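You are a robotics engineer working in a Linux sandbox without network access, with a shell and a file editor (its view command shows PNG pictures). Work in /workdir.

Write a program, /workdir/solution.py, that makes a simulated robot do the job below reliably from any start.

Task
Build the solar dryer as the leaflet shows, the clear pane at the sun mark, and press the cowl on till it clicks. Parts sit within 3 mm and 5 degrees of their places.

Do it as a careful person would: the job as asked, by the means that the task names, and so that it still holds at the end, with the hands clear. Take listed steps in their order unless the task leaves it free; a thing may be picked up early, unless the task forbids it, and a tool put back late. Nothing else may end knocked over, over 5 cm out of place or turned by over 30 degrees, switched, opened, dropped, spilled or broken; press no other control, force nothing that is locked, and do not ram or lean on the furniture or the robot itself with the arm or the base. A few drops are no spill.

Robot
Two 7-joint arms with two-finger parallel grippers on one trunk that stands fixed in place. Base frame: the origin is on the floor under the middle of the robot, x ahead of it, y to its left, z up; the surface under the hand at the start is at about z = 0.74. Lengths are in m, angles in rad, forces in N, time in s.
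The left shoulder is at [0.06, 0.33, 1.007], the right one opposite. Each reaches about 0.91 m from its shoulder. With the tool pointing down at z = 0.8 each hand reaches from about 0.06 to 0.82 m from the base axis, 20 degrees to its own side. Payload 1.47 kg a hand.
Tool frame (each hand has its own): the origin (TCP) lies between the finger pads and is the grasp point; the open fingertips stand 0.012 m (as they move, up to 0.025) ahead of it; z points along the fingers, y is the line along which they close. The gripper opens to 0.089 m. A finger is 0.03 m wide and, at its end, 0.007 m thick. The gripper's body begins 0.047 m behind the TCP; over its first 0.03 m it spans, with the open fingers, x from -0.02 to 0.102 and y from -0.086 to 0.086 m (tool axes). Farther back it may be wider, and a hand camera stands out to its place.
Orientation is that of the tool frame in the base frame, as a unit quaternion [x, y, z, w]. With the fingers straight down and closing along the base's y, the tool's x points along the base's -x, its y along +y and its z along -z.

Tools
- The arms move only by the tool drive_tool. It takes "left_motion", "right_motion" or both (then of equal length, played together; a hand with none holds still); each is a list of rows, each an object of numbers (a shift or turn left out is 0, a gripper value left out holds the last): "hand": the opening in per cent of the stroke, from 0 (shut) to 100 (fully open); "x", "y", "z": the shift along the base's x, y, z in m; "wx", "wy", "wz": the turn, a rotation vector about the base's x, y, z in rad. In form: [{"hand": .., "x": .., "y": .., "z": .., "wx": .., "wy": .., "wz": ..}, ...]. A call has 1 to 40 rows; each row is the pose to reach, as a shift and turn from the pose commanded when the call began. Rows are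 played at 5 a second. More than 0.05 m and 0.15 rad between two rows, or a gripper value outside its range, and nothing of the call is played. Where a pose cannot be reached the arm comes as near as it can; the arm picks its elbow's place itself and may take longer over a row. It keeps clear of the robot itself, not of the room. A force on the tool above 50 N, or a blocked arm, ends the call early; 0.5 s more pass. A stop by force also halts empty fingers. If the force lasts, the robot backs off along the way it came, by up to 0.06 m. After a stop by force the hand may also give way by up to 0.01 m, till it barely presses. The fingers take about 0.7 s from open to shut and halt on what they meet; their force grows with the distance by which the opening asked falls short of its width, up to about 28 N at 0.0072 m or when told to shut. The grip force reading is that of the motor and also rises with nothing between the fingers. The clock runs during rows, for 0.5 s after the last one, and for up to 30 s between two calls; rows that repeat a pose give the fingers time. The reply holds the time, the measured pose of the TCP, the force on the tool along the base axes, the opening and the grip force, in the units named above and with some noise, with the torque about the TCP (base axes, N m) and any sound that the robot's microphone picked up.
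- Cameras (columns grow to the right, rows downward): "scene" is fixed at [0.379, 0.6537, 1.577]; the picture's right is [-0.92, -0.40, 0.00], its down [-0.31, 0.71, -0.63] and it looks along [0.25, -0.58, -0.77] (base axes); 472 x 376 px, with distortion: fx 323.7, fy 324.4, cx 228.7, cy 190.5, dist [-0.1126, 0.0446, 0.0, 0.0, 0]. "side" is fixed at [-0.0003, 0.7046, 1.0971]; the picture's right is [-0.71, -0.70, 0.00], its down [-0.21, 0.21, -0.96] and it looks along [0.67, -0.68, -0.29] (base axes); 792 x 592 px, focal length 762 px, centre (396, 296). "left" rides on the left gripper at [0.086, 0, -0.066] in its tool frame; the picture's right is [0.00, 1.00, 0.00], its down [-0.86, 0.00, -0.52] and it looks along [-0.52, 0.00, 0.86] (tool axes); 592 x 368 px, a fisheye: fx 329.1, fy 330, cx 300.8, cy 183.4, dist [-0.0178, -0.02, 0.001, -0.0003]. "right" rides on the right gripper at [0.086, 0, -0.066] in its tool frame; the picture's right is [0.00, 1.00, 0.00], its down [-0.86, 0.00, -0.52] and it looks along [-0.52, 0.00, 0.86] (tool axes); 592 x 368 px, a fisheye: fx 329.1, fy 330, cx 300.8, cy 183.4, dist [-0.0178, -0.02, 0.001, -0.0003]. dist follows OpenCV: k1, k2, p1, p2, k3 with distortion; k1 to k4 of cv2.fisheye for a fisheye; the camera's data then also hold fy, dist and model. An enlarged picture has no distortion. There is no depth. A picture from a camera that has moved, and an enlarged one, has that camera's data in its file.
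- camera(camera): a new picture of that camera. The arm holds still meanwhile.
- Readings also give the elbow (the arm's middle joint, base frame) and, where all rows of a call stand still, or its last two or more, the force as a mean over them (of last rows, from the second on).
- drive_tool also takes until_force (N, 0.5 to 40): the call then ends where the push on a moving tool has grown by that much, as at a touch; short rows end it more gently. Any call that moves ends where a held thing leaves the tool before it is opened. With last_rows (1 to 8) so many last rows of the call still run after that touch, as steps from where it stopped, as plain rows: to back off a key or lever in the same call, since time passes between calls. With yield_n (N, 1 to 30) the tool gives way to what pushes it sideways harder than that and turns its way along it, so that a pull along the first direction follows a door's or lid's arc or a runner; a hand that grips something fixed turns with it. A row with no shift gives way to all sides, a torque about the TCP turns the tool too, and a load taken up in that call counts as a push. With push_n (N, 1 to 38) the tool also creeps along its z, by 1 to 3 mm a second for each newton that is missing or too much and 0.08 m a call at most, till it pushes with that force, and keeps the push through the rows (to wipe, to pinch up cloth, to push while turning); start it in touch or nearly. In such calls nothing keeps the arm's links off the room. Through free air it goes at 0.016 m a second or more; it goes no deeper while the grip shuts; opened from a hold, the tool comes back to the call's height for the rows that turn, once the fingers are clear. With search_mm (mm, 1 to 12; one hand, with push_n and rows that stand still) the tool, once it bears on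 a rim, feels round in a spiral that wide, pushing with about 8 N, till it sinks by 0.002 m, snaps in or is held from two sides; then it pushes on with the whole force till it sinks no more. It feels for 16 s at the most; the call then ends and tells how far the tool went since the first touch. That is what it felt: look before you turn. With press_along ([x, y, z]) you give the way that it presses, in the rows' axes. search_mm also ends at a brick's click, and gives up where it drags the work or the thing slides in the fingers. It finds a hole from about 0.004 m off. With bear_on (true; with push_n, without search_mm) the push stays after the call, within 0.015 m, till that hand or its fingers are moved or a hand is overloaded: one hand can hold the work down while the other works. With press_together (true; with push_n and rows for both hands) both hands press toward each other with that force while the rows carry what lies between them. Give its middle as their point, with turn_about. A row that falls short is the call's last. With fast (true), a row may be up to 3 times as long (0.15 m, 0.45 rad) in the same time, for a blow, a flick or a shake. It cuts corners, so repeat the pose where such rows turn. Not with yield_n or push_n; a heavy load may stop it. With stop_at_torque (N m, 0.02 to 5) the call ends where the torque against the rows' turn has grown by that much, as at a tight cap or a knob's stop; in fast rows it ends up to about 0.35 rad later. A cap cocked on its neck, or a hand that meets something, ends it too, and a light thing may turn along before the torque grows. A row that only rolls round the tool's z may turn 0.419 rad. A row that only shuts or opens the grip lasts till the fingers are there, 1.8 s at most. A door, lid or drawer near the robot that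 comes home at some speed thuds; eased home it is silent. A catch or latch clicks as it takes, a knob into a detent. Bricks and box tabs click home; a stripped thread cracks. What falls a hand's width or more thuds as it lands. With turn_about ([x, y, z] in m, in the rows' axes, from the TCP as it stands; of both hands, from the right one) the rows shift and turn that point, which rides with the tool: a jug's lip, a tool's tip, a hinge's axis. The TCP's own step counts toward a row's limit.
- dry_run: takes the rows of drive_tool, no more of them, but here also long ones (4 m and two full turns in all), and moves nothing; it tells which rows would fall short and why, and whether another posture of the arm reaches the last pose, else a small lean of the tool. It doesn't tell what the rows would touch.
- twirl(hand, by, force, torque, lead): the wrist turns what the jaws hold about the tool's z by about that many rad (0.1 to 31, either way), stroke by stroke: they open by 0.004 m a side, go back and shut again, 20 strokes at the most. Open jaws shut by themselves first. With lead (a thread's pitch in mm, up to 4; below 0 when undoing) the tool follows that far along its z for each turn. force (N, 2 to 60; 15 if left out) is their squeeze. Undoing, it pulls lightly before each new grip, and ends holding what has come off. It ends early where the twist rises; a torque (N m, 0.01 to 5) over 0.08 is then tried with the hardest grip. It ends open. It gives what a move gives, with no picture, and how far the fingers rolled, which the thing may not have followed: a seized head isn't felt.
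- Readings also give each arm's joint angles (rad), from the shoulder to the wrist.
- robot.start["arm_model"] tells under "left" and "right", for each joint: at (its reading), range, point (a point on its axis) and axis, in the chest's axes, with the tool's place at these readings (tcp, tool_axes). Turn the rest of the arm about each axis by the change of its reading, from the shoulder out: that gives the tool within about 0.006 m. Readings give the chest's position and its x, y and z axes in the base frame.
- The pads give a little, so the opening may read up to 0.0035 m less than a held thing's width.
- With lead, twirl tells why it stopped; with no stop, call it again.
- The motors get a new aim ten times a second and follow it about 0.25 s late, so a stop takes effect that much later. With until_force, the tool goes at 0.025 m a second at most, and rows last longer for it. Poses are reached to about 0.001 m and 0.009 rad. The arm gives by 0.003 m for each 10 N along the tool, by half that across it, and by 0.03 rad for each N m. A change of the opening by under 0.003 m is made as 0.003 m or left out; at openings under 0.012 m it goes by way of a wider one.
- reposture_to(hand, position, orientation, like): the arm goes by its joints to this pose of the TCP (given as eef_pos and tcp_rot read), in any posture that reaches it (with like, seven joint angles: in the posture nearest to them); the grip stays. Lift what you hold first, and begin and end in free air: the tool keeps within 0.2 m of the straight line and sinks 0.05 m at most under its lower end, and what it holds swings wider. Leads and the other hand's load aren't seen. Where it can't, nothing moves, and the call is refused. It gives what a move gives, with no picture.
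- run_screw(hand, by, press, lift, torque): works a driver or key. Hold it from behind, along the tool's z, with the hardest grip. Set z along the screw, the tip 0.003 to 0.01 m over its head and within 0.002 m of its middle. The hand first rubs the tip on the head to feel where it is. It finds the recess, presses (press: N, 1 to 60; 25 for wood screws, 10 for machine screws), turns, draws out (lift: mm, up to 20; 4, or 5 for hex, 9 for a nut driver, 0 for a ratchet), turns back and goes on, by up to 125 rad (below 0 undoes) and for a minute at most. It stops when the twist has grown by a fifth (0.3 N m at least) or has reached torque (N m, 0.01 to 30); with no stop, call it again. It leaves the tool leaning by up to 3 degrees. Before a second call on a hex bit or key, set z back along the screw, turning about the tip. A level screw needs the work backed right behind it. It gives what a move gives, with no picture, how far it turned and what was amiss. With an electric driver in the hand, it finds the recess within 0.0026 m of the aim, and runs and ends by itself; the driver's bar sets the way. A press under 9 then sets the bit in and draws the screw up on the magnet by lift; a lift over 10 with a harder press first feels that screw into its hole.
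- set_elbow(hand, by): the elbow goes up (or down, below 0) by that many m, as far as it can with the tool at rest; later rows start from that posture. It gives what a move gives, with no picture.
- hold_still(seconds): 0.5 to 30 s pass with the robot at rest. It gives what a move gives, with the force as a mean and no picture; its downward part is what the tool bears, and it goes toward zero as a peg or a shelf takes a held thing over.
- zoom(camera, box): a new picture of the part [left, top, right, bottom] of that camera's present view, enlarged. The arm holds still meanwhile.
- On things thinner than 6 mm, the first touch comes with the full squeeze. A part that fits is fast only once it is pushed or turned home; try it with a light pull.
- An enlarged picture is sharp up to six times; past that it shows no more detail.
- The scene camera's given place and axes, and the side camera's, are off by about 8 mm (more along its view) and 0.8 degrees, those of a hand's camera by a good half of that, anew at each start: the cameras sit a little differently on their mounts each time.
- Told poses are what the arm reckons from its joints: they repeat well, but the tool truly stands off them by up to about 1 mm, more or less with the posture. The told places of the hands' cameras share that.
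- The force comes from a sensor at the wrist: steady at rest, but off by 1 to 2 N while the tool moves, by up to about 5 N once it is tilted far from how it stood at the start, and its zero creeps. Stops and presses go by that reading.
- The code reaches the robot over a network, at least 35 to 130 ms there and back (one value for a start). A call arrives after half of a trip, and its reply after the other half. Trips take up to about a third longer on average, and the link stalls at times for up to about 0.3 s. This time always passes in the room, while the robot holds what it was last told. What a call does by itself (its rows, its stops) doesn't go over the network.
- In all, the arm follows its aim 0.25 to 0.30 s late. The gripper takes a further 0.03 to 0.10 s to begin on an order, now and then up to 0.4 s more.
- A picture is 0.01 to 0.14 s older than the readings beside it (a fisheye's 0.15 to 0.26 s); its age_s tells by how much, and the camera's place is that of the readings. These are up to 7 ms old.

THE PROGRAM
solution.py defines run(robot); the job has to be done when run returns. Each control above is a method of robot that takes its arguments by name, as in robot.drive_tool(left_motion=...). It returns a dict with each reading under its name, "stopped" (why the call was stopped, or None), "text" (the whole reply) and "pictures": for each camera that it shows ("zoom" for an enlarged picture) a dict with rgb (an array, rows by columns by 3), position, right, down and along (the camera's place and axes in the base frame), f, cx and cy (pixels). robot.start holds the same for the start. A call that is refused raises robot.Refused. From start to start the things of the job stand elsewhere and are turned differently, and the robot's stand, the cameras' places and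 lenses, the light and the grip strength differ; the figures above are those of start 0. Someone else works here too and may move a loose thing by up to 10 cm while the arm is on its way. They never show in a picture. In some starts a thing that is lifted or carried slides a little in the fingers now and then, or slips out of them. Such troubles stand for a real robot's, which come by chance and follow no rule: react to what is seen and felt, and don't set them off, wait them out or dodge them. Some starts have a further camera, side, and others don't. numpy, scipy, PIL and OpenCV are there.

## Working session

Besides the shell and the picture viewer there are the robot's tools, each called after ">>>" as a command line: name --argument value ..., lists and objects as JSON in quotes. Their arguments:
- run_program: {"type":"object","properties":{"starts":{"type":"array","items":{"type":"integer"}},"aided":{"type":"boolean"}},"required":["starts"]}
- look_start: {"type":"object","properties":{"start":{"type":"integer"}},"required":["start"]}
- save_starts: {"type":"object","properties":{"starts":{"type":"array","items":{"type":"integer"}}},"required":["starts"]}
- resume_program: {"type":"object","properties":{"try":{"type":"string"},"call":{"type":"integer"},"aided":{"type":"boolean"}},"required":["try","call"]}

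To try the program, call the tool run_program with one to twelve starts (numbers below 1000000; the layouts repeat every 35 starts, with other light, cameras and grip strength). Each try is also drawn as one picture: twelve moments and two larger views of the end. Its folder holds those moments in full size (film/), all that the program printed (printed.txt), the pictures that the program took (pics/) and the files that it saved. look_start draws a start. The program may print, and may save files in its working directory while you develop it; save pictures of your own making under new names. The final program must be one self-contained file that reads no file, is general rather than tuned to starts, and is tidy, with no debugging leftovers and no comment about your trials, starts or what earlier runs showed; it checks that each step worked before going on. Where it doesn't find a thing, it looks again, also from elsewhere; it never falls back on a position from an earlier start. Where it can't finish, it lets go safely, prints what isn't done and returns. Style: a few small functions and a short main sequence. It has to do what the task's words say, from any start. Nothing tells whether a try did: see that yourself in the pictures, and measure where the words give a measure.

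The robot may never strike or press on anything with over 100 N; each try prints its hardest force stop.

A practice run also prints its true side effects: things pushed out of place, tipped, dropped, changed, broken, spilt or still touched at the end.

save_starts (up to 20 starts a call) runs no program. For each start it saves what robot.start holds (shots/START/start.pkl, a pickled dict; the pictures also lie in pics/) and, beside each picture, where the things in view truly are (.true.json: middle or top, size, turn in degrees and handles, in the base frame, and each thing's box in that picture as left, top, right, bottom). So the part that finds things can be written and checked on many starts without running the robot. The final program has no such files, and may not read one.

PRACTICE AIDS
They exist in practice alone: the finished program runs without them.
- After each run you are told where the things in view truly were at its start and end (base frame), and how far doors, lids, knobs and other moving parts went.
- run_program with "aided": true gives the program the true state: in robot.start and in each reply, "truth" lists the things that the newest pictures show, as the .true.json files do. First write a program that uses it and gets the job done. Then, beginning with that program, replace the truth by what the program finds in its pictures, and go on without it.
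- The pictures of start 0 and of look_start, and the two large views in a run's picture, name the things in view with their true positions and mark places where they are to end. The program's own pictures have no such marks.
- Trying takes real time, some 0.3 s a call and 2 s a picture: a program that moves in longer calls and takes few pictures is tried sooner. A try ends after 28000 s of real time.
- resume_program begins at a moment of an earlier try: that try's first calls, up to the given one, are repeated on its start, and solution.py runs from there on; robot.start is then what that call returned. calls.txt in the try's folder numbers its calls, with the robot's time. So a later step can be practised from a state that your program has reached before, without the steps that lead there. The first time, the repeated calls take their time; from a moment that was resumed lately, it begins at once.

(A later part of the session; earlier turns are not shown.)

>>> run_program --starts '[106,107,108,109,110,111,112,113]' --aided true

```text
start 106: the program ran to its end; ended at 1186 s after 644 calls; force stops 0; side effects: none; picture: runs/031_start106/film.png
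truly, at the start (base frame, m): dryer base middle [0.549, -0.058, 0.753], turned -91.0 degrees; heat stone middle [0.666, 0.394, 0.751], turned -37.0 degrees; grooved post middle [0.392, 0.348, 0.829], turned -91.0 degrees; grooved post middle [0.447, 0.347, 0.829], turned 89.0 degrees; grooved post middle [0.502, 0.346, 0.829], turned -1.0 degrees; grooved post middle [0.557, 0.345, 0.829], turned -91.0 degrees; runner wall middle [0.627, 0.276, 0.813], turned 175.0 degrees; runner wall middle [0.613, 0.105, 0.813], turned -5.0 degrees; black panel middle [0.622, 0.213, 0.814], turned -5.0 degrees; clear pane middle [0.618, 0.165, 0.814], turned -5.0 degrees; drying sieve middle [0.422, 0.21, 0.749], turned -156.0 degrees; drying sieve middle [0.359, -0.271, 0.749], turned 62.0 degrees; dryer roof middle [0.576, -0.313, 0.753], turned -91.0 degrees; chimney pipe middle [0.374, -0.502, 0.775], turned 73.0 degrees; stem thermometer middle [0.576, -0.478, 0.761], turned -90.0 degrees; chimney cowl middle [0.75, -0.384, 0.76], turned 124.0 degrees
truly, at the end (base frame, m): dryer base middle [0.549, -0.058, 0.753], turned -91.0 degrees; heat stone middle [0.549, -0.059, 0.773], turned -91.0 degrees; grooved post middle [0.486, 0.028, 0.831], turned -91.0 degrees; grooved post middle [0.616, 0.026, 0.831], turned 179.0 degrees; grooved post middle [0.483, -0.142, 0.831], turned -1.0 degrees; grooved post middle [0.613, -0.144, 0.831], turned 89.0 degrees; runner wall middle [0.549, -0.133, 0.83], turned 179.0 degrees; runner wall middle [0.551, 0.017, 0.83], turned -1.0 degrees; black panel middle [0.615, -0.059, 0.83], turned -91.0 degrees; clear pane middle [0.485, -0.058, 0.83], turned -91.0 degrees; drying sieve middle [0.55, -0.058, 0.859], turned -91.0 degrees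; drying sieve middle [0.55, -0.058, 0.815], turned 89.0 degrees; dryer roof middle [0.55, -0.058, 0.915], turned -91.0 degrees; chimney pipe middle [0.55, -0.058, 0.944], turned 86.0 degrees; stem thermometer middle [0.518, -0.117, 0.901], turned -91.0 degrees; chimney cowl middle [0.55, -0.058, 0.989], turned 133.0 degrees
[219] Trying again: the runner wall slipped out.
[642] The solar dryer is built.

start 107: the program ran to its end; ended at 1463 s after 710 calls; force stops 0; side effects: none; picture: runs/031_start107/film.png
truly, at the start (base frame, m): dryer base middle [0.629, -0.103, 0.753], turned -82.0 degrees; heat stone middle [0.751, 0.387, 0.751], turned -95.0 degrees; grooved post middle [0.502, 0.3, 0.829], turned -90.0 degrees; grooved post middle [0.558, 0.3, 0.829], turned 90.0 degrees; grooved post middle [0.612, 0.3, 0.829], turned 0.0 degrees; grooved post middle [0.667, 0.3, 0.829], turned -90.0 degrees; runner wall middle [0.632, 0.23, 0.813], turned -168.0 degrees; runner wall middle [0.669, 0.063, 0.813], turned 12.0 degrees; black panel middle [0.646, 0.168, 0.814], turned 12.0 degrees; clear pane middle [0.656, 0.121, 0.814], turned 12.0 degrees; drying sieve middle [0.445, 0.147, 0.749], turned -75.0 degrees; drying sieve middle [0.414, -0.309, 0.749], turned -76.0 degrees; dryer roof middle [0.61, -0.356, 0.753], turned -87.0 degrees; chimney pipe middle [0.455, -0.537, 0.775], turned 65.0 degrees; stem thermometer middle [0.879, -0.461, 0.761], turned 160.0 degrees; chimney cowl middle [0.328, -0.509, 0.76], turned 40.0 degrees
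truly, at the end (base frame, m): dryer base middle [0.505, -0.09, 0.753], turned -100.0 degrees; heat stone middle [0.506, -0.091, 0.773], turned -100.0 degrees; grooved post middle [0.584, -0.017, 0.831], turned 170.0 degrees; grooved post middle [0.456, 0.005, 0.831], turned -100.0 degrees; grooved post middle [0.427, -0.163, 0.831], turned -10.0 degrees; grooved post middle [0.555, -0.185, 0.831], turned 80.0 degrees; runner wall middle [0.493, -0.165, 0.83], turned 170.0 degrees; runner wall middle [0.519, -0.017, 0.83], turned -10.0 degrees; black panel middle [0.57, -0.101, 0.83], turned -100.0 degrees; clear pane middle [0.442, -0.079, 0.83], turned 80.0 degrees; drying sieve middle [0.506, -0.091, 0.815], turned -100.0 degrees; drying sieve middle [0.507, -0.092, 0.859], turned -99.0 degrees; dryer roof middle [0.505, -0.09, 0.915], turned -100.0 degrees; chimney pipe middle [0.506, -0.09, 0.944], turned 86.0 degrees; stem thermometer middle [0.93, -0.511, 0.76], turned -68.0 degrees; chimney cowl middle [0.506, -0.09, 0.989], turned 40.0 degrees
[564] Trying again: the thermometer was not gripped.
[590] Trying again: the thermometer is out of reach.
[622] Trying again: the thermometer is out of reach.
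[646] Trying again: the thermometer is out of reach.
[684] Trying again: the thermometer is out of reach.
[709] Stopped: the thermometer is out of reach. Not done: thermometer.

start 108: the program ran to its end; ended at 1263 s after 728 calls; force stops 0; side effects: none; picture: runs/031_start108/film.png
truly, at the start (base frame, m): dryer base middle [0.565, 0.015, 0.753], turned 2.0 degrees; heat stone middle [0.446, 0.465, 0.751], turned -83.0 degrees; grooved post middle [0.621, 0.392, 0.829], turned -83.0 degrees; grooved post middle [0.675, 0.398, 0.829], turned 97.0 degrees; grooved post middle [0.73, 0.405, 0.829], turned 7.0 degrees; grooved post middle [0.785, 0.411, 0.829], turned -83.0 degrees; runner wall middle [0.672, 0.316, 0.813], turned -175.0 degrees; runner wall middle [0.688, 0.146, 0.813], turned 5.0 degrees; black panel middle [0.678, 0.254, 0.814], turned 5.0 degrees; clear pane middle [0.682, 0.206, 0.814], turned 5.0 degrees; drying sieve middle [0.491, 0.219, 0.749], turned -70.0 degrees; drying sieve middle [0.455, -0.186, 0.749], turned 84.0 degrees; dryer roof middle [0.644, -0.226, 0.753], turned -97.0 degrees; chimney pipe middle [0.816, -0.499, 0.775], turned 62.0 degrees; stem thermometer middle [0.578, -0.389, 0.761], turned 179.0 degrees; chimney cowl middle [0.656, -0.438, 0.76], turned -3.0 degrees
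truly, at the end (base frame, m): dryer base middle [0.49, 0.03, 0.753], turned -90.0 degrees; heat stone middle [0.491, 0.03, 0.773], turned -90.0 degrees; grooved post middle [0.425, -0.055, 0.831], turned -1.0 degrees; grooved post middle [0.556, 0.115, 0.831], turned -179.0 degrees; grooved post middle [0.555, -0.055, 0.831], turned 90.0 degrees; grooved post middle [0.426, 0.115, 0.831], turned -89.0 degrees; runner wall middle [0.49, -0.045, 0.83], turned 180.0 degrees; runner wall middle [0.491, 0.105, 0.83], turned 0.0 degrees; black panel middle [0.555, 0.03, 0.83], turned -90.0 degrees; clear pane middle [0.426, 0.031, 0.83], turned -90.0 degrees; drying sieve middle [0.491, 0.03, 0.815], turned -90.0 degrees; drying sieve middle [0.491, 0.029, 0.859], turned 90.0 degrees; dryer roof middle [0.49, 0.031, 0.915], turned -90.0 degrees; chimney pipe middle [0.49, 0.031, 0.944], turned 73.0 degrees; stem thermometer middle [0.461, -0.029, 0.901], turned -90.0 degrees; chimney cowl middle [0.49, 0.031, 0.989], turned 7.0 degrees
[52] Trying again: the sieve slipped out.
[243] Trying again: the post slipped out.
[726] The solar dryer is built.

start 109: the program ran to its end; ended at 1024 s after 575 calls; force stops 0; side effects: none; picture: runs/031_start109/film.png
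truly, at the start (base frame, m): dryer base middle [0.557, -0.001, 0.753], turned -85.0 degrees; heat stone middle [0.52, 0.364, 0.751], turned -85.0 degrees; grooved post middle [0.607, 0.43, 0.829], turned -78.0 degrees; grooved post middle [0.66, 0.441, 0.829], turned 102.0 degrees; grooved post middle [0.714, 0.453, 0.829], turned 12.0 degrees; grooved post middle [0.768, 0.465, 0.829], turned -78.0 degrees; runner wall middle [0.73, 0.335, 0.813], turned 173.0 degrees; runner wall middle [0.711, 0.165, 0.813], turned -7.0 degrees; black panel middle [0.723, 0.273, 0.814], turned -7.0 degrees; clear pane middle [0.718, 0.225, 0.814], turned -7.0 degrees; drying sieve middle [0.461, 0.213, 0.749], turned 90.0 degrees; drying sieve middle [0.493, -0.218, 0.749], turned -93.0 degrees; dryer roof middle [0.675, -0.247, 0.753], turned -89.0 degrees; chimney pipe middle [0.834, -0.426, 0.775], turned 96.0 degrees; stem thermometer middle [0.654, -0.416, 0.761], turned 68.0 degrees; chimney cowl middle [0.741, -0.506, 0.76], turned -67.0 degrees
truly, at the end (base frame, m): dryer base middle [0.557, -0.001, 0.753], turned -85.0 degrees; heat stone middle [0.557, 0.0, 0.773], turned -85.0 degrees; grooved post middle [0.614, 0.09, 0.831], turned -175.0 degrees; grooved post middle [0.63, -0.08, 0.831], turned 95.0 degrees; grooved post middle [0.5, -0.091, 0.831], turned 5.0 degrees; grooved post middle [0.485, 0.079, 0.831], turned -85.0 degrees; runner wall middle [0.565, -0.075, 0.83], turned -175.0 degrees; runner wall middle [0.55, 0.074, 0.83], turned 5.0 degrees; black panel middle [0.621, 0.004, 0.83], turned -85.0 degrees; clear pane middle [0.492, -0.005, 0.83], turned -85.0 degrees; drying sieve middle [0.557, -0.001, 0.815], turned 95.0 degrees; drying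 sieve middle [0.557, -0.001, 0.859], turned -84.0 degrees; dryer roof middle [0.557, 0.0, 0.915], turned -85.0 degrees; chimney pipe middle [0.558, 0.0, 0.944], turned 91.0 degrees; stem thermometer middle [0.533, -0.062, 0.901], turned -85.0 degrees; chimney cowl middle [0.558, 0.0, 0.989], turned -70.0 degrees
[573] The solar dryer is built.

start 110: the program ran to its end; ended at 1170 s after 644 calls; force stops 0; side effects: none; picture: runs/031_start110/film.png
truly, at the start (base frame, m): dryer base middle [0.689, -0.14, 0.753], turned 81.0 degrees; heat stone middle [0.868, 0.334, 0.751], turned -166.0 degrees; grooved post middle [0.51, 0.3, 0.829], turned -66.0 degrees; grooved post middle [0.56, 0.322, 0.829], turned 114.0 degrees; grooved post middle [0.61, 0.345, 0.829], turned 24.0 degrees; grooved post middle [0.66, 0.367, 0.829], turned -66.0 degrees; runner wall middle [0.685, 0.222, 0.813], turned -170.0 degrees; runner wall middle [0.714, 0.053, 0.813], turned 10.0 degrees; black panel middle [0.696, 0.159, 0.814], turned 10.0 degrees; clear pane middle [0.704, 0.112, 0.814], turned 10.0 degrees; drying sieve middle [0.512, 0.085, 0.749], turned -92.0 degrees; drying sieve middle [0.492, -0.307, 0.749], turned -79.0 degrees; dryer roof middle [0.913, -0.383, 0.753], turned 85.0 degrees; chimney pipe middle [0.625, -0.536, 0.775], turned -72.0 degrees; stem thermometer middle [0.51, -0.545, 0.761], turned -159.0 degrees; chimney cowl middle [0.7, -0.335, 0.76], turned 139.0 degrees
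truly, at the end (base frame, m): dryer base middle [0.536, -0.06, 0.753], turned -90.0 degrees; heat stone middle [0.536, -0.06, 0.773], turned 90.0 degrees; grooved post middle [0.471, 0.024, 0.831], turned -90.0 degrees; grooved post middle [0.472, -0.145, 0.831], turned 1.0 degrees; grooved post middle [0.601, 0.025, 0.831], turned -180.0 degrees; grooved post middle [0.602, -0.145, 0.831], turned 90.0 degrees; runner wall middle [0.536, -0.135, 0.83], turned -180.0 degrees; runner wall middle [0.536, 0.014, 0.83], turned 0.0 degrees; black panel middle [0.602, -0.061, 0.83], turned -90.0 degrees; clear pane middle [0.471, -0.061, 0.83], turned -90.0 degrees; drying sieve middle [0.536, -0.061, 0.815], turned -90.0 degrees; drying sieve middle [0.536, -0.06, 0.859], turned -90.0 degrees; dryer roof middle [0.535, -0.06, 0.915], turned -90.0 degrees; chimney pipe middle [0.535, -0.059, 0.944], turned -82.0 degrees; stem thermometer middle [0.506, -0.119, 0.901], turned -90.0 degrees; chimney cowl middle [0.535, -0.059, 0.989], turned 128.0 degrees
[642] The solar dryer is built.

start 111: the program ran to its end; ended at 1450 s after 812 calls; force stops 0; side effects: none; picture: runs/031_start111/film.png
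truly, at the start (base frame, m): dryer base middle [0.696, -0.042, 0.753], turned -91.0 degrees; heat stone middle [0.76, 0.474, 0.751], turned -13.0 degrees; grooved post middle [0.599, 0.356, 0.829], turned -91.0 degrees; grooved post middle [0.654, 0.356, 0.829], turned 89.0 degrees; grooved post middle [0.709, 0.355, 0.829], turned -1.0 degrees; grooved post middle [0.764, 0.355, 0.829], turned -91.0 degrees; runner wall middle [0.701, 0.279, 0.813], turned 174.0 degrees; runner wall middle [0.684, 0.109, 0.813], turned -6.0 degrees; black panel middle [0.695, 0.216, 0.814], turned -6.0 degrees; clear pane middle [0.69, 0.169, 0.814], turned -6.0 degrees; drying sieve middle [0.509, 0.128, 0.749], turned -83.0 degrees; drying sieve middle [0.511, -0.156, 0.749], turned 179.0 degrees; dryer roof middle [0.711, -0.304, 0.753], turned 86.0 degrees; chimney pipe middle [0.718, -0.482, 0.775], turned 113.0 degrees; stem thermometer middle [0.475, -0.338, 0.76], turned 23.0 degrees; chimney cowl middle [0.633, -0.477, 0.76], turned -53.0 degrees
truly, at the end (base frame, m): dryer base middle [0.565, -0.046, 0.753], turned -90.0 degrees; heat stone middle [0.565, -0.046, 0.773], turned -90.0 degrees; grooved post middle [0.631, 0.039, 0.831], turned 180.0 degrees; grooved post middle [0.63, -0.131, 0.831], turned 90.0 degrees; grooved post middle [0.5, -0.13, 0.831], turned 0.0 degrees; grooved post middle [0.5, 0.039, 0.831], turned -90.0 degrees; runner wall middle [0.566, -0.121, 0.83], turned 180.0 degrees; runner wall middle [0.566, 0.029, 0.83], turned 0.0 degrees; black panel middle [0.63, -0.046, 0.83], turned -90.0 degrees; clear pane middle [0.5, -0.046, 0.83], turned -90.0 degrees; drying sieve middle [0.566, -0.046, 0.815], turned -90.0 degrees; drying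 sieve middle [0.566, -0.046, 0.859], turned 90.0 degrees; dryer roof middle [0.565, -0.045, 0.915], turned -90.0 degrees; chimney pipe middle [0.566, -0.044, 0.944], turned 121.0 degrees; stem thermometer middle [0.535, -0.105, 0.901], turned -95.0 degrees; chimney cowl middle [0.566, -0.044, 0.989], turned -43.0 degrees
[100] Trying again: the base was not gripped.
[315] Trying again: the runner wall slipped out.
[809] The solar dryer is built.

start 112: the program ran to its end; ended at 1052 s after 610 calls; force stops 0; side effects: none; picture: runs/031_start112/film.png
truly, at the start (base frame, m): dryer base middle [0.578, -0.117, 0.753], turned -95.0 degrees; heat stone middle [0.33, 0.265, 0.751], turned -111.0 degrees; grooved post middle [0.417, 0.308, 0.829], turned -68.0 degrees; grooved post middle [0.468, 0.328, 0.829], turned 112.0 degrees; grooved post middle [0.519, 0.349, 0.829], turned 22.0 degrees; grooved post middle [0.57, 0.37, 0.829], turned -68.0 degrees; runner wall middle [0.546, 0.233, 0.813], turned -177.0 degrees; runner wall middle [0.554, 0.062, 0.813], turned 3.0 degrees; black panel middle [0.549, 0.17, 0.814], turned 3.0 degrees; clear pane middle [0.552, 0.122, 0.814], turned 3.0 degrees; drying sieve middle [0.359, 0.112, 0.749], turned 24.0 degrees; drying sieve middle [0.367, -0.157, 0.749], turned 116.0 degrees; dryer roof middle [0.57, -0.397, 0.753], turned -88.0 degrees; chimney pipe middle [0.348, -0.366, 0.775], turned -170.0 degrees; stem thermometer middle [0.399, -0.527, 0.761], turned 173.0 degrees; chimney cowl middle [0.753, -0.557, 0.76], turned 139.0 degrees
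truly, at the end (base frame, m): dryer base middle [0.505, -0.09, 0.753], turned -90.0 degrees; heat stone middle [0.506, -0.091, 0.773], turned -91.0 degrees; grooved post middle [0.441, -0.004, 0.831], turned -90.0 degrees; grooved post middle [0.44, -0.174, 0.831], turned 0.0 degrees; grooved post middle [0.571, -0.006, 0.831], turned 180.0 degrees; grooved post middle [0.57, -0.176, 0.831], turned 89.0 degrees; runner wall middle [0.505, -0.165, 0.83], turned 180.0 degrees; runner wall middle [0.506, -0.015, 0.83], turned -1.0 degrees; black panel middle [0.571, -0.09, 0.83], turned 90.0 degrees; clear pane middle [0.441, -0.089, 0.83], turned 90.0 degrees; drying sieve middle [0.506, -0.09, 0.815], turned -91.0 degrees; drying sieve middle [0.506, -0.091, 0.859], turned -90.0 degrees; dryer roof middle [0.507, -0.089, 0.915], turned -90.0 degrees; chimney pipe middle [0.507, -0.09, 0.944], turned -160.0 degrees; stem thermometer middle [0.477, -0.149, 0.901], turned -90.0 degrees; chimney cowl middle [0.507, -0.09, 0.989], turned 129.0 degrees
[607] The solar dryer is built.

start 113: the program ran to its end; ended at 1270 s after 680 calls; force stops 0; side effects: none; picture: runs/031_start113/film.png
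truly, at the start (base frame, m): dryer base middle [0.647, -0.099, 0.753], turned -90.0 degrees; heat stone middle [0.485, -0.063, 0.751], turned -51.0 degrees; grooved post middle [0.66, 0.351, 0.829], turned -107.0 degrees; grooved post middle [0.713, 0.335, 0.829], turned 73.0 degrees; grooved post middle [0.765, 0.319, 0.829], turned -17.0 degrees; grooved post middle [0.818, 0.303, 0.829], turned -107.0 degrees; runner wall middle [0.711, 0.229, 0.813], turned 175.0 degrees; runner wall middle [0.697, 0.058, 0.813], turned -5.0 degrees; black panel middle [0.705, 0.166, 0.814], turned -5.0 degrees; clear pane middle [0.702, 0.118, 0.814], turned -5.0 degrees; drying sieve middle [0.528, 0.136, 0.749], turned 3.0 degrees; drying sieve middle [0.503, -0.343, 0.749], turned -92.0 degrees; dryer roof middle [0.715, -0.361, 0.753], turned -79.0 degrees; chimney pipe middle [0.837, -0.53, 0.775], turned 45.0 degrees; stem thermometer middle [0.519, -0.22, 0.761], turned 12.0 degrees; chimney cowl middle [0.591, -0.615, 0.76], turned 28.0 degrees
truly, at the end (base frame, m): dryer base middle [0.52, -0.061, 0.753], turned -90.0 degrees; heat stone middle [0.52, -0.061, 0.773], turned 90.0 degrees; grooved post middle [0.585, -0.146, 0.831], turned 90.0 degrees; grooved post middle [0.585, 0.024, 0.831], turned -180.0 degrees; grooved post middle [0.455, -0.146, 0.831], turned 0.0 degrees; grooved post middle [0.455, 0.024, 0.831], turned -90.0 degrees; runner wall middle [0.52, -0.136, 0.83], turned 180.0 degrees; runner wall middle [0.52, 0.014, 0.83], turned 0.0 degrees; black panel middle [0.585, -0.061, 0.83], turned -90.0 degrees; clear pane middle [0.455, -0.061, 0.83], turned -90.0 degrees; drying sieve middle [0.52, -0.06, 0.859], turned 90.0 degrees; drying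 sieve middle [0.52, -0.061, 0.815], turned -90.0 degrees; dryer roof middle [0.521, -0.06, 0.915], turned -90.0 degrees; chimney pipe middle [0.521, -0.06, 0.944], turned 36.0 degrees; stem thermometer middle [0.491, -0.121, 0.901], turned -90.0 degrees; chimney cowl middle [0.521, -0.06, 0.989], turned 18.0 degrees
[678] The solar dryer is built.
```

```bash
cd /workdir && cat src/6_bench.py src/7_plan.py
```

```text
# ---------------------------------------------------------------- what is where

class Bench:
    """The two arms and what is known of the table."""

    def __init__(self, robot):
        self.arms, self.things = [Arm(robot, "left"), Arm(robot, "right")], []
        self.atlas, self.table, self.heights = Atlas([]), None, None
        self.asides = itertools.cycle((0, 0.03, 0.06))

    def other(self, arm):
        return self.arms[arm is self.arms[0]]

    def nearest_arm(self, thing):
        return self.arms[int(thing.middle[1] < 0)]

    def held(self, *arms):
        return [thing for thing in self.things if thing.carrier in (arms or self.arms)]

    def all(self, shape):
        return [thing for thing in self.things if thing.shape is shape]

    @property
    def base(self):
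        return self.all(BASE)[0]

    def look(self, arm, points=None):
        view = arm.picture(points)
        view.hands = [each.hand() for each in self.arms]
        return view

    def gap(self, thing, ignore=()):
        """How near a thing comes to the table, to the strange things and to the known ones."""
        points = apply(thing.pose, thing.shape.points)
        heights = self.heights[self.atlas.cells(points)]
        over = points[:, 2] - TABLE - heights
        gaps = [thing.gap(other) for other in self.things if other not in ignore]
        return min(*gaps, over[heights > 0].min(initial=0.05), 0.05 if over.min() > -0.002 else over.min())

    def near_edge(self, y):
        """The x at which the table begins."""
        column = self.atlas.cells(np.array([0.5, y]))[1]
        return self.atlas.grid[self.table[:, column].argmax(), column, 0]

    def relief(self, ignore):
        """How high things stand over each cell of the table, with a margin round them."""
        heights = np.maximum(self.heights, 0)
        for points in [apply(thing.pose, solid.points) for thing in self.things if thing not in ignore
                       for solid in thing.shape.solids]:
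            cover = cv2.convexHull(np.int32(self.atlas.cells(points)).T[:, ::-1].copy())
            heights = np.maximum(heights, cv2.fillConvexPoly(0 * heights, cover, points[:, 2].max() - TABLE))
        return cv2.dilate(heights, np.ones((7, 7)))

    def arm_gap(self, arm, q, others=None):
        """How near the arm's links come to any thing and to the other arm, on the safe side: it picks its own elbow."""
        limbs, other = arm.limbs(q), self.other(arm)
        others = other.limbs(other.joints) if others is None else others
        over = (limbs[:, 2] - TABLE - self.heights[self.atlas.cells(limbs)]).min()
        gaps = [thing.gap_to(limbs, 0.13) for thing in self.things if thing.carrier is not arm]
        return min(np.linalg.norm(limbs[:, None] - others, axis=2).min() - 0.14, 0.6 * (min(over, *gaps) - 0.047))


ON_TABLE, ROUGHLY = (6, 6, 0, 0, 0, 5), (14, 14, 0, 0, 0, 9)
STATIONS = ((-0.1, 0, 0.26, 0, 35), (-0.12, 0.1, 0.29, -10, 40), (-0.03, 0.06, 0.28, -70, 31),
            (-0.02, 0, 0.28, 0, 15), (-0.03, -0.06, 0.28, 70, 31), (-0.12, -0.1, 0.29, 10, 40))


def level(T):
    return flat(T[0, 3], T[1, 3], TABLE, yaw_of(T))


def spot(bench, atlas, thing):
    """Puts the thing, with its riders, at the likeliest of the places that the atlas offers. Returns the score.

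    It stays turned as before where its colours don't tell."""
    last, step, found = yaw_of(thing.pose), 360 if thing.lost else 1 if thing.shape in ROUND else 180, []
    offers = atlas.search(thing, bench.things, 3)
    for colour_score, T in offers + [(offers[0][0], thing.pose)] * (not thing.lost):
        thing.pose = T @ flat(yaw=step * round((last - yaw_of(T)) / step))
        found.append((colour_score * fit(atlas.views, thing, bench.things, ROUGHLY, riders=True), thing.pose))
    score, thing.pose = max(found, key=lambda each: each[0])
    return score


def spot_nearby(bench, views, thing):
    return spot(bench, Atlas(views, *[(c - 0.14, c + 0.14) for c in thing.pose[:2, 3]]), thing)


def survey(bench):
    """Pictures of the whole table from both hands, each time from somewhat different places."""
    views, aside = [], next(bench.asides)
    for arm in bench.arms:
        park(bench, bench.other(arm))
        for x, y, tilt in ((0.45, 0.12, 35), (0.58, 0.3, 48), (0.45, 0.45, 35)):
            fly(bench, arm, tool((x + aside, (y - 2 * aside) * arm.sign, 1.15), 0, tilt))
            views.append(bench.look(arm))
        park(bench, arm)
    return views


def take_stock(bench, views):
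    """Finds every part, and what else stands on the table."""
    atlas = Atlas(views)
    for shape, slots in ((ROOF, ()), (RACK, RACK_SLOTS), (STAND, STAND_SLOTS), (SIEVE, ()), (SIEVE, ()),
                         (STONE, ()), (COWL, ()), (PIPE, ()), (THERMOMETER, ())):
        thing = Thing(shape)
        bench.things += [thing, *[Thing(part, local, thing, Seat("slot", part, thing, local, 16)) for part, local in slots]]
        if spot(bench, atlas, thing) < 0.22 and not slots:
            thing.pose = np.eye(4)
    bench.table, bench.heights = atlas.ground(bench.things)
    if any([find_loose(bench, views, thing) for thing in bench.things if thing.lost]):
        bench.table, bench.heights = atlas.ground(bench.things)


def look_around(bench, arm, middle, points, stations):
    """Enlarged pictures of these points, from stations about the middle."""
    park(bench, bench.other(arm))
    for x, y, z, turn, tilt in stations:
        poses = [flat(*middle, arm.heading_to(middle)) @ tool((x - back, y, z + up), turn, tilt)
                 for up in (0, 0.05, 0.1) for back in (*np.arange(0, 0.2, 0.02), -0.04, -0.08)]
        for T in poses:
            if arm.strain(T) < 1 and (bench.heights is None or bench.gap(arm.hand(T, STROKE)) > 0.03):
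                fly(bench, arm, T)
                yield bench.look(arm, points)
                break


def calibrate(bench, arm):
    """Finds how the arm's camera sits on its mount, from the base seen from several sides."""
    base, first, seen = bench.base, bench.base.pose, []
    for view in look_around(bench, arm, first[:3, 3], apply(first, BASE.corners * 1.15), STATIONS):
        fit([view], base, bench.things, (20, 20, 12, 0.5, 0.5, 4))
        if fit([view], base, bench.things, (3, 3, 3, 2, 2, 1)) > 0.55:
            seen.append((view, view.project(base.corners)))
        base.pose = first
    park(bench, arm)
    if len(seen) < 4:
        return False

    def misses(x):
        corners = apply(first @ flat(x[6], x[7], 0, x[8]), BASE.corners)
        return np.concatenate([x[:6] * 100] + [(view.project(corners, view.told @ pose(x[:3], x[3:6])) - uv).ravel()
                                               for view, uv in seen])

    x = least_squares(misses, np.zeros(9), loss="soft_l1", x_scale="jac").x
    arm.eye_error, base.pose = pose(x[:3], x[3:6]), first @ flat(x[6], x[7], 0, x[8])
    turn_right_way([view for view, _ in seen], base, bench.things)
    return True


def get_bearings(bench):
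    """Finds the base, calibrates both cameras on it, and finds the parts."""
    bench.things = [Thing(BASE)]
    for _ in range(3):
        views = survey(bench)
        if spot(bench, Atlas(views), bench.base) > 0.2 and all(calibrate(bench, arm) for arm in bench.arms):
            return take_stock(bench, views)
    raise Trouble("the base was not found")


def sight(bench, arm, thing):
    """Looks for the thing at and around its last known place, from where the arm is. Returns whether it is there."""
    root = thing.root
    if inspect(bench, arm, thing, 0.2 if not root.stands else 0.66 if root.shape is SIEVE else 0.45):
        return True
    if not root.stands:
        return False
    last = root.pose
    spot_nearby(bench, [bench.look(arm)], root)
    there = inspect(bench, arm, thing, 0.28)
    root.pose = root.pose if there else last
    return there


def inspect(bench, arm, thing, enough):
    """Measures the thing's pose in an enlarged picture, if it is there. Returns whether it is."""
    root, before = thing.root, {each: each.local for each in bench.things}
    views = [bench.look(arm, np.vstack([thing.corners + d for d in ([0.008, 0.008, 0], [-0.008, -0.008, 0])]))]
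    spread = ROUGHLY if root.shape is STONE else ON_TABLE
    score = fit(views, root, bench.things, spread, flat(*root.middle, yaw_of(root.pose)), riders=True)
    for rider in bench.all(POST) if thing.shape is POST else [thing]:
        if rider.rides_on(root):
            turn_right_way(views, rider, bench.things)
    if thing is not root:
        score = fit(views, thing, bench.things, (3, 2, 0.5, 1.5, 0.5, 1.5))
    elif thing.shape.marks:
        score = fit(views, thing, bench.things, (2, 2, 0, 0, 0, 4), flat(*root.middle), riders=True)
    if score < enough:
        for each, local in before.items():
            each.local = local
    return score >= enough


# ---------------------------------------------------------------- choosing grips and ways

def pinch(width, play, T, cost):
    """A grip on a part of this width (mm), with the ends of the pads at T in the part's frame."""
    T = T @ flat(z=0.008 - fingertip(width * MM))
    return SimpleNamespace(width=width * MM, opening=(width + play) * MM, cost=cost, pose=T, held=T)


def from_above(width, tip, play, spots, best_tilt=15, leeway=50, frame=np.eye(4)):
    """Grips at these (x, y, heading), with the fingertips down at the height `tip` (mm)."""
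    grips = []
    for (x, y, heading), tilt in itertools.product(spots, (0, 10, 18, 26, 34, 42, 50)):
        z = tip + 16 * np.sin(np.radians(tilt)) + 8 * np.cos(np.radians(tilt))
        T = frame @ tool(np.array([x, y, z]) * MM, heading, tilt)
        grips.append(pinch(width, play, T, ((tilt - best_tilt) / leeway) ** 2))
    return grips


def from_aside(width, z, step, tilts, cost=0.0, reach=20):
    """Grips from the side or from below, with the camera either way. The fingertips reach so far past the axis."""
    grips = []
    for heading, tilt, roll in itertools.product(range(0, 360, step), tilts, (0, 180)):
        back = max(0, 8 * np.sin(np.radians(tilt)) + 16 * abs(np.cos(np.radians(tilt))) - reach)
        grips.append(pinch(width, 20, flat(yaw=heading) @ tool((-back * MM, 0, z * MM), 0, tilt) @ flat(yaw=roll), cost))
    return grips


def around(step, ahead=0):
    return [(*flat(yaw=heading)[:2, 0] * ahead, heading) for heading in range(0, 360, step)]


def by_edges(shape, skews):
    """Grips on a slab's faces, over each of its edges. With a skew the slab only falls into line as it is lifted."""
    frame, half_length, half_width, thickness = SLABS[shape]
    inward, grips = pose(w=np.radians(120) / np.sqrt(3) * np.ones(3)), []
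    for side, end, roll, skew in itertools.product(range(4), (0, 1, -1), (0, 180), np.radians(skews)):
        out, along = (half_width, half_length) if side % 2 else (half_length, half_width)
        if shape is not WALL or end or side % 2:
            depth = 13 if skew else 25
            gap = (thickness + depth * abs(np.sin(skew))) / np.cos(skew)
            edge = frame @ flat(yaw=90 * side) @ flat(-out * MM, end * (along - 17) * MM) @ inward @ flat(yaw=roll)
            grip = pinch(thickness, gap - thickness + (7 if skew else 20), edge @ flat(z=(depth - 8) * MM),
                         0.2 * abs(end) + 0.8 * bool(skew))
            if skew:
                grip.pose = edge @ flat(z=depth * MM / 2) @ pose(w=(skew, 0, 0)) @ flat(
                    z=depth * MM / 2 - fingertip(grip.opening))
            grips.append(grip)
    return grips


UPRIGHT = pose((0, 0, 0.068), (np.pi / 2, 0, 0))
SLABS = {WALL: (UPRIGHT, 58, 68, 4), PANEL: (UPRIGHT, 78, 68, 4), PANE: (UPRIGHT, 78, 68, 4.3),
         SIEVE: (flat(z=0.009), 71.7, 56.2, 18), ROOF: (flat(z=0.003), 110, 90, 6), STONE: (flat(z=0.011), 45, 24, 22)}
GRIPS = {
    BASE: from_above(59.2, 22.6, 9, around(180), best_tilt=0, leeway=10), STONE: from_above(48, 6, 20, around(180)),
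    POST: from_above(24, 116, 14, around(90)), PANE: from_above(4.6, 110, 22, around(180)),
    WALL: from_above(4, 104, 22, around(180)), PANEL: from_above(4, 104, 22, around(180)),
    SIEVE: from_above(10, 5, 18, [(x * turn, y, 90 - 90 * turn) for y in (-51.2, 51.2) for turn in (1, -1)
                                  for x in (0, 15)]),
    ROOF: from_above(46, 8, 20, around(15)), PIPE: from_above(34, 32, 20, around(18)),
    COWL: from_above(50, 10, 20, around(18)), THERMOMETER: from_above(38, 29.5, 20, around(15, 5))}
SPARE_GRIPS = {
    STONE: from_above(48, 6, 20, [(x, 0, heading) for x in (-25, 25) for heading in (0, 180)]),
    POST: [grip for z, cost, steepest in ((70, 0, 45), (35, 0.2, 45), (125, 0.6, 45), (10, 0.7, 60), (144, 0.9, 60))
           for grip in from_aside(24, z, 90, range(90 - steepest, 91 + steepest, 15), cost, 10)],
    WALL: [grip for z in RUNNERS for grip in from_above(
        7.5, 13, 14, [(x, 0, heading) for x in (0, -33, 33) for heading in (0, 180)],
        frame=pose((0, 0, (z - 3.5) * MM), (-np.pi / 2, 0, 0)))],
    SIEVE: from_above(10, 5, 18, [(x, 0, heading) for x in (-66.7, 66.7) for heading in (90, 270)]),
    PIPE: from_aside(34, 12, 18, (45, 60, 75, 90, 110, 135), 0, 15) + from_aside(34, 58, 18, (45, 70, 90, 110), 0.6, 15)
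    + [pinch(70, 18, flat(z=0.035, yaw=yaw) @ pose(w=(np.pi / 2, 0, 0)) @ flat(z=-0.002, yaw=roll), 1)
       for yaw in range(0, 360, 15) for roll in (0, 180)],
    COWL: from_aside(42, 4, 18, (90, 115, 140, 165)),
    THERMOMETER: from_aside(5, 6, 18, (90, 120, 145, 170)) + from_aside(38, 34.5, 18, (70, 90), 0.4)}
SPARE_GRIPS |= {shape: SPARE_GRIPS.get(shape, []) + by_edges(shape, [0]) for shape in SLABS}
SCOOPS = {shape: by_edges(shape, (20, -20, 38, -38)) for shape in SLABS}


class Seat:
    """Where a part belongs: its pose on a carrier, how deep it goes in, and the parts that guide it."""

    def __init__(self, name, shape, carrier, local, depth=0, guides=(), way=None):
        self.name, self.shape, self.carrier, self.local = name, shape, carrier, local
        self.depth, self.guides, self.part, self.done = depth * MM, guides, None, False
        self.way = [UP * (self.depth + 0.015)] if way is None else way

    @property
    def pose(self):
        return self.carrier.pose @ self.local if self.carrier else self.local

    def turns(self):
        """The turns that the part may have, each with a cost. A dial that is turned aside still does its job."""
        if self.shape is THERMOMETER:
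            return [(flat(yaw=yaw), 1.5 * bool(yaw) + abs(yaw) / 180) for yaw in range(-160, 181, 20)]
        ways = self.shape.ways or 18
        return [(flat(yaw=360 * k / ways), 0) for k in range(ways)]

    def stations(self, turn):
        """The part's poses on its way in, the seated one last."""
        return [self.pose @ flat(*offset) @ turn for offset in [*self.way, (0, 0, 0)]]


def plans_for(arm, thing, grip, seat):
    """The plans to take a thing with this grip, unless a hand has it, and to bring it to the seat, if there is one.

    Each lists the poses and openings that the hand goes through, with the carrier that it may come close to there."""
    pick, cost, taking = thing.pose @ grip.pose, grip.cost, []
    if not isinstance(thing.carrier, Arm):
        lift = 0.03 if thing.shape is BASE else 0.05 if thing.shape is STONE else max(0.1, thing.shape.height)
        elsewhere = np.linalg.norm((arm.pose - pick)[:2, 3]) > 0.1 or angle(arm.pose, pick) > 13
        cost += arm.strain(pick, raised(pick, lift)) + 0.15 * elsewhere
        way_down = [pick, backed(pick, 0.03), *[raised(backed(pick, 0.06), by) for by in np.arange(0, 0.13, 0.025)]]
        taking = [(T, grip.opening, thing.carrier) for T in way_down if T[2, 3] < max(0.96, pick[2, 3] + 0.11)]
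    if seat is None:
        yield SimpleNamespace(arm=arm, thing=thing, grip=grip, seat=None, poses=taking,
                              cost=cost + bool(taking) * (2 - lean_of(pick) / 90) ** 2)
    for turn, extra in seat.turns() if seat and cost < np.inf else []:
        first, *_, put = [T @ grip.pose for T in seat.stations(turn)]
        putting = [(put, grip.width + 0.012), (raised(first, 0.05), grip.width), (first, grip.width)]
        turning = bool(taking) * abs(arm.wrist_yaw(put) - arm.wrist_yaw(pick)) / 900
        yield SimpleNamespace(arm=arm, thing=thing, grip=grip, seat=seat, turn=turn,
                              poses=taking + [(T, width, seat.carrier) for T, width in putting],
                              cost=cost + extra + turning + arm.strain(put, first, raised(first, 0.03)))


def crowding(bench, plan, ignore=()):
    """The cost of the tight places in a plan; infinite if the hand or the arm would touch something."""
    arm, other, cost = plan.arm, bench.other(plan.arm), 0.0
    parked = other.limbs(other.posture(other.home))
    for T, width, carrier in plan.poses:
        gap = min(bench.gap(arm.hand(T, width), [plan.thing, carrier, *ignore]),
                  bench.arm_gap(arm, arm.posture(T), parked) if arm.posture(T) is not None else 0.05)
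        if gap < 0.001:
            return np.inf
        cost = max(cost, ramp(gap, 0.012, 0.0))
    return cost


def cheapest(plans, further_cost, limit=4):
    """The plan that costs least, or None. The further cost is only worked out for those that may win."""
    best = None
    for plan in sorted(plans, key=lambda plan: plan.cost):
        if plan.cost >= limit:
            break
        plan.cost += further_cost(plan)
        if plan.cost < limit:
            best, limit = plan, plan.cost
    return best


def present_grip(thing):
    return SimpleNamespace(**vars(thing.grip) | {"pose": inv(thing.local)})


def choose(bench, things, seat, ignore=()):
    """The best plan to bring one of these things to the seat or, with no seat, to get hold of it in any way."""
    plans = []
    for thing in things:
        grips = GRIPS[thing.shape] + ([] if seat else SPARE_GRIPS.get(thing.shape, []) + SCOOPS.get(thing.shape, []))
        holds = itertools.product(bench.arms, grips)
        if thing.carrier in bench.arms:
            holds = [(thing.carrier, present_grip(thing))]
        plans += [plan for arm, grip in holds for plan in plans_for(arm, thing, grip, seat)]
    return cheapest(plans, lambda plan: crowding(bench, plan, ignore))


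def leave_room(*grips):
    """Whether two hands can hold a part at once with these grips, and can come and go."""
    def gap(*backs):
        return Thing.gap(*[hand_at(grip.pose @ flat(z=-back), grip.opening) for grip, back in zip(grips, backs)])

    return grips[0].pose[:3, 2] @ grips[1].pose[:3, 2] < 0.35 and min(gap(0, 0), gap(0.03, 0), gap(0, 0.03)) > 0.006


def meeting_cost(plan, point):
    """Finds how the held thing is best turned at this point for the plan's hand to take it over."""
    thing, taker, giver = plan.thing, plan.arm, plan.thing.carrier
    held, taken = inv(thing.local), plan.grip.pose
    if not leave_room(present_grip(thing), plan.grip):
        return np.inf
    across = Rotation.align_vectors([0, taker.sign, 0], (held - taken)[:3, 2])[0].as_rotvec()
    options = [(np.inf, None)]
    for roll in np.radians(range(0, 360, 30)):
        T = pose(point, (0, roll, 0)) @ pose(w=across) @ pose(-thing.shape.middle)
        if max((T @ held)[2, 2], (T @ taken)[2, 2]) < 0.15:
            options.append((giver.strain(T @ held) + taker.strain(T @ taken, T @ taken @ flat(z=-0.09)), T))
    cost, plan.place = min(options, key=lambda each: each[0])
    return cost


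def choose_meeting(bench, thing, seat):
    """The best plan for the other hand to take the held thing over.

    Its grip serves the seat or, failing that, lets the first hand take the thing back with a grip that does."""
    giver, others = thing.carrier, [other for other in bench.things if other is not thing]
    point = (bench.base.pose[0, 3], 0, max(other.corners[:, 2].max() for other in others) + 0.16)

    def plans(arm, grips, goal):
        return [plan for grip in grips.get(thing.shape, []) for plan in plans_for(arm, thing, grip, goal)]

    @functools.cache
    def wanted():
        serving = sorted(plans(giver, GRIPS, seat), key=lambda plan: plan.cost)
        return list(itertools.islice((plan.grip for plan in serving if plan.cost < 2 and crowding(bench, plan) < 1), 4))

    def further_cost(plan):
        cost = meeting_cost(plan, point) + crowding(bench, plan)
        goes_on = plan.seat or cost > 3 or not wanted() or any(leave_room(plan.grip, grip) for grip in wanted())
        return cost + 1.5 * (not goes_on)

    for grips, goal in ((GRIPS, seat), (SPARE_GRIPS, None), (GRIPS, None)):
        best = cheapest(plans(bench.other(giver), grips, goal), further_cost, 3)
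        if best:
            return best
    raise Trouble(f"the {thing.shape.name} cannot be handed over")


def touches(thing):
    """Poses of the shut hand with its fingertips on top of a lying thing, each with a cost."""
    shape, poses = thing.shape, []
    for way in [(0, 0, 0), *np.eye(3), *-np.eye(3)]:
        spot = apply(thing.pose, shape.middle + 0.35 * np.ptp(shape.solids[0].points, axis=0) * way)
        plumb = [np.r_[spot[:2], z] for z in np.arange(thing.corners[:, 2].max(), TABLE, -0.002)]
        top = next((point for point in plumb if thing.gap_to([point]) < 0.001), None)
        if top is not None and abs(thing.pose[2, :3] @ way) < 0.5:
            poses += [(tool(top, heading, tilt) @ flat(0.014 * bool(tilt), 0, -fingertip(0)), np.any(way) + tilt / 100)
                      for heading in range(0, 360, 20) for tilt in (0, 20, 40, 55)]
    return poses


def choose_stroke(bench, thing):
    """The shortest stroke by which a fingertip can drag a lying thing to where it can be gripped, or None."""
    play, starts = min(0.004, bench.gap(thing, [thing]) - 0.002), touches(thing)
    for length, heading in itertools.product((0.05, 0.09, 0.14, 0.2, 0.28), range(0, 360, 20)):
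        steps = np.linspace(0, flat(yaw=heading)[:3, 0] * length, 2 + int(length / 0.025))
        ghosts = [Thing(thing.shape, shifted(thing.pose, step)) for step in steps[1:]]
        if not (bench.table[bench.atlas.cells(ghosts[-1].middle + box(0.025, 0.025, 0))].all()
                and all(bench.gap(ghost, [thing]) > play for ghost in ghosts) and choose(bench, ghosts[-1:], None, [thing])):
            continue
        plans = [SimpleNamespace(arm=arm, thing=thing, start=T, shift=steps[-1], poses=[
            (shifted(T, step), 0, None) for step in [*steps, *[end + UP * z for end in steps[[0, -1]]
                                                               for z in np.arange(0.03, 0.2, 0.03)]]],
            cost=cost + arm.strain(T, raised(T, 0.1), shifted(T, steps[-1]))) for T, cost in starts for arm in bench.arms]
        best = cheapest(plans, lambda plan: crowding(bench, plan))
        if best:
            return best
    return None


def lifted(arm, T, z):
    """T raised toward the height z as far as the arm reaches."""
    poses = [raised(T, by) for by in np.linspace(max(0, z - T[2, 3]), 0, 6)]
    return next((P for P in poses if arm.posture(P) is not None), T)


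def roomiest(ways, room, enough):
    """The first of the ways that has room enough, or else the one with the most."""
    tried = []
    for way in ways:
        tried.append((room(way), way))
        if tried[-1][0] >= enough:
            break
    return max(tried, key=lambda each: each[0])[1]


def fly(bench, arm, goal, width=STROKE):
    """Takes the hand to the goal, over whatever is in the way, and opens it if it is empty."""
    def room(way):
        postures = [arm.posture(T) for T in way]
        if bench.heights is None or any(q is None for q in postures):
            return 0.0
        return min(min(bench.gap(arm.hand(arm.forward(q)[0], width)), bench.arm_gap(arm, q))
                   for q in np.linspace(*postures, 14))

    ways = ((lifted(arm, arm.aim, z), lifted(arm, goal, z)) for z in np.arange(0.98, 1.23, 0.04)
            if z > 1.13 or not bench.held(arm))
    start, end = roomiest(ways, room, 0.04)
    if distance(start, arm.aim) > 0.002:
        arm.move(start)
    if abs(arm.width - width) > 0.01 and not bench.held(arm):
        arm.move(width=width, rest=2)
    if not (arm.swing(end) and (distance(end, goal) < 0.001 or arm.move(goal))):
        raise Trouble(f"the {arm.side} arm did not get through")


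def park(bench, arm):
    if distance(arm.aim, arm.home) > 0.01:
        fly(bench, arm, arm.home)


def route(arm, start, end, bend):
    """Tool poses along a way with one bend in its middle, turned the way round that the wrist can follow."""
    yaw = arm.wrist_yaw(end) - arm.wrist_yaw(start)
    count = int(max((distance(start, end) + 2 * np.linalg.norm(bend)) / 0.05, abs(yaw) / 14)) + 1
    poses = []
    for part in np.linspace(0, 1, 2 * count + 1):
        T = flat(yaw=yaw * part) @ between(start, flat(yaw=-yaw) @ end, part)
        T[:3, 3] = start[:3, 3] + (end[:3, 3] - start[:3, 3]) * part + np.r_[bend, 0] * (1 - abs(2 * part - 1))
        poses.append(T)
    return poses


def stairs(poses, floors):
    """The corners of a way along these poses that steps up, and then down, to stay over their floors."""
    floors = np.maximum(floors[:-1], floors[1:])
    floors = np.minimum(np.maximum.accumulate(floors), np.maximum.accumulate(floors[::-1])[::-1])
    levels = floors.copy()
    for z in sorted(floors, reverse=True):
        levels[(levels <= z) & (levels > z - 0.045) & (z in levels)] = z
    runs = itertools.groupby(range(len(levels)), lambda k: (levels[k], 2 * k < len(levels)))
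    return [raised(T, z - T[2, 3]) for (z, _), run in runs for run in [list(run)]
            for T in [*poses[run[0]:run[-1] + 1:12], poses[run[-1] + 1]]]


def carrying_way(bench, arm, thing, goal):
    """Tool poses that lead to above the goal, and keep the held thing well over the table but as low as can be."""
    heights, inland = bench.relief([thing]), cv2.erode(bench.table.astype(np.uint8), np.ones((41, 41)))
    body = np.vstack([apply(thing.local, thing.shape.points), arm.hand().shape.points])
    sag, options = 0.04 if thing.shape is SIEVE else 0.028, []
    for bend in itertools.product(np.linspace(-0.18, 0.18, 7), repeat=2):
        poses = route(arm, arm.aim, goal, bend)
        points, places = np.array([apply(T, body) for T in poses]), np.array(poses)[:, :3, 3]
        floors = places[:, 2] + (TABLE + heights[bench.atlas.cells(points)] + sag - points[..., 2]).max(1)
        floors[-1] = max(floors[-1], goal[2, 3])
        exposure = floors - floors.min() + 0.08 + 0.2 * (1 - inland[bench.atlas.cells(places)])
        options.append((exposure.mean() * np.linalg.norm(np.diff(places, axis=0), axis=1).sum(), poses, floors))

    def room(way):
        postures = [arm.posture(between(A, B, part)) for A, B in zip(way, way[1:]) for part in (0, 0.3, 0.7, 1)]
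        return min(0.0 if q is None else bench.arm_gap(arm, q) for q in postures) - 0.001 * sum(q is None for q in postures)

    options.sort(key=lambda each: each[0])
    return roomiest((stairs(poses, np.maximum(floors, floors.min() + more))
                     for more in (0, 0.05, 0.1, 0.17) for _, poses, floors in options[:6]), room, 0.01)


def lookouts(bench, plan):
    """Poses, the best first, from which the idle hand sees the held part at its seat and is not in the way."""
    worker, thing, arm = plan.arm, plan.thing, bench.other(plan.arm)
    way = [T @ inv(thing.local) for T in plan.seat.stations(plan.turn)]
    way = [between(a, b, part) for a, b in zip(way, [*way[1:], raised(way[-1], 0.12)]) for part in (0, 0.5, 1)]
    hands = [worker.hand(T, STROKE) for T in way]
    limbs = np.vstack([worker.limbs(q) for q in [worker.joints, *map(worker.posture, way)] if q is not None])
    middle, options = (thing.corners.mean(0) + bench.base.pose[:3, 3] + UP * 0.06) / 2, []
    for azimuth, polar, under in itertools.product(range(0, 360, 20), (30, 42, 54), (False, True)):
        toward = flat(yaw=azimuth)[:3, :3] @ [np.sin(np.radians(polar)), 0, np.cos(np.radians(polar))]
        T = tool((0, 0, 0), azimuth, 25 - polar) if under else tool((0, 0, 0), azimuth + 180, polar + 25)
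        T[:3, 3] = middle + 0.34 * toward - T[:3, :3] @ arm.mount[:3, 3]
        cost, hand, q = arm.strain(T) + 1.5 * (1 - abs(toward @ worker.pose[:3, 1])), arm.hand(T), arm.posture(T)
        if cost < 3 and min(bench.arm_gap(arm, q, limbs), bench.gap(hand), *map(hand.gap, hands)) > 0.04:
            in_sight = [len(edges_in_sight([thing], scene, (T @ arm.mount)[:3, 3])[0])
                        for scene in ([*bench.things, worker.hand()], [])]
            options.append((cost + 2 * (1 - in_sight[0] / in_sight[1]), T))
    return [T for _, T in sorted(options, key=lambda each: each[0])]
```

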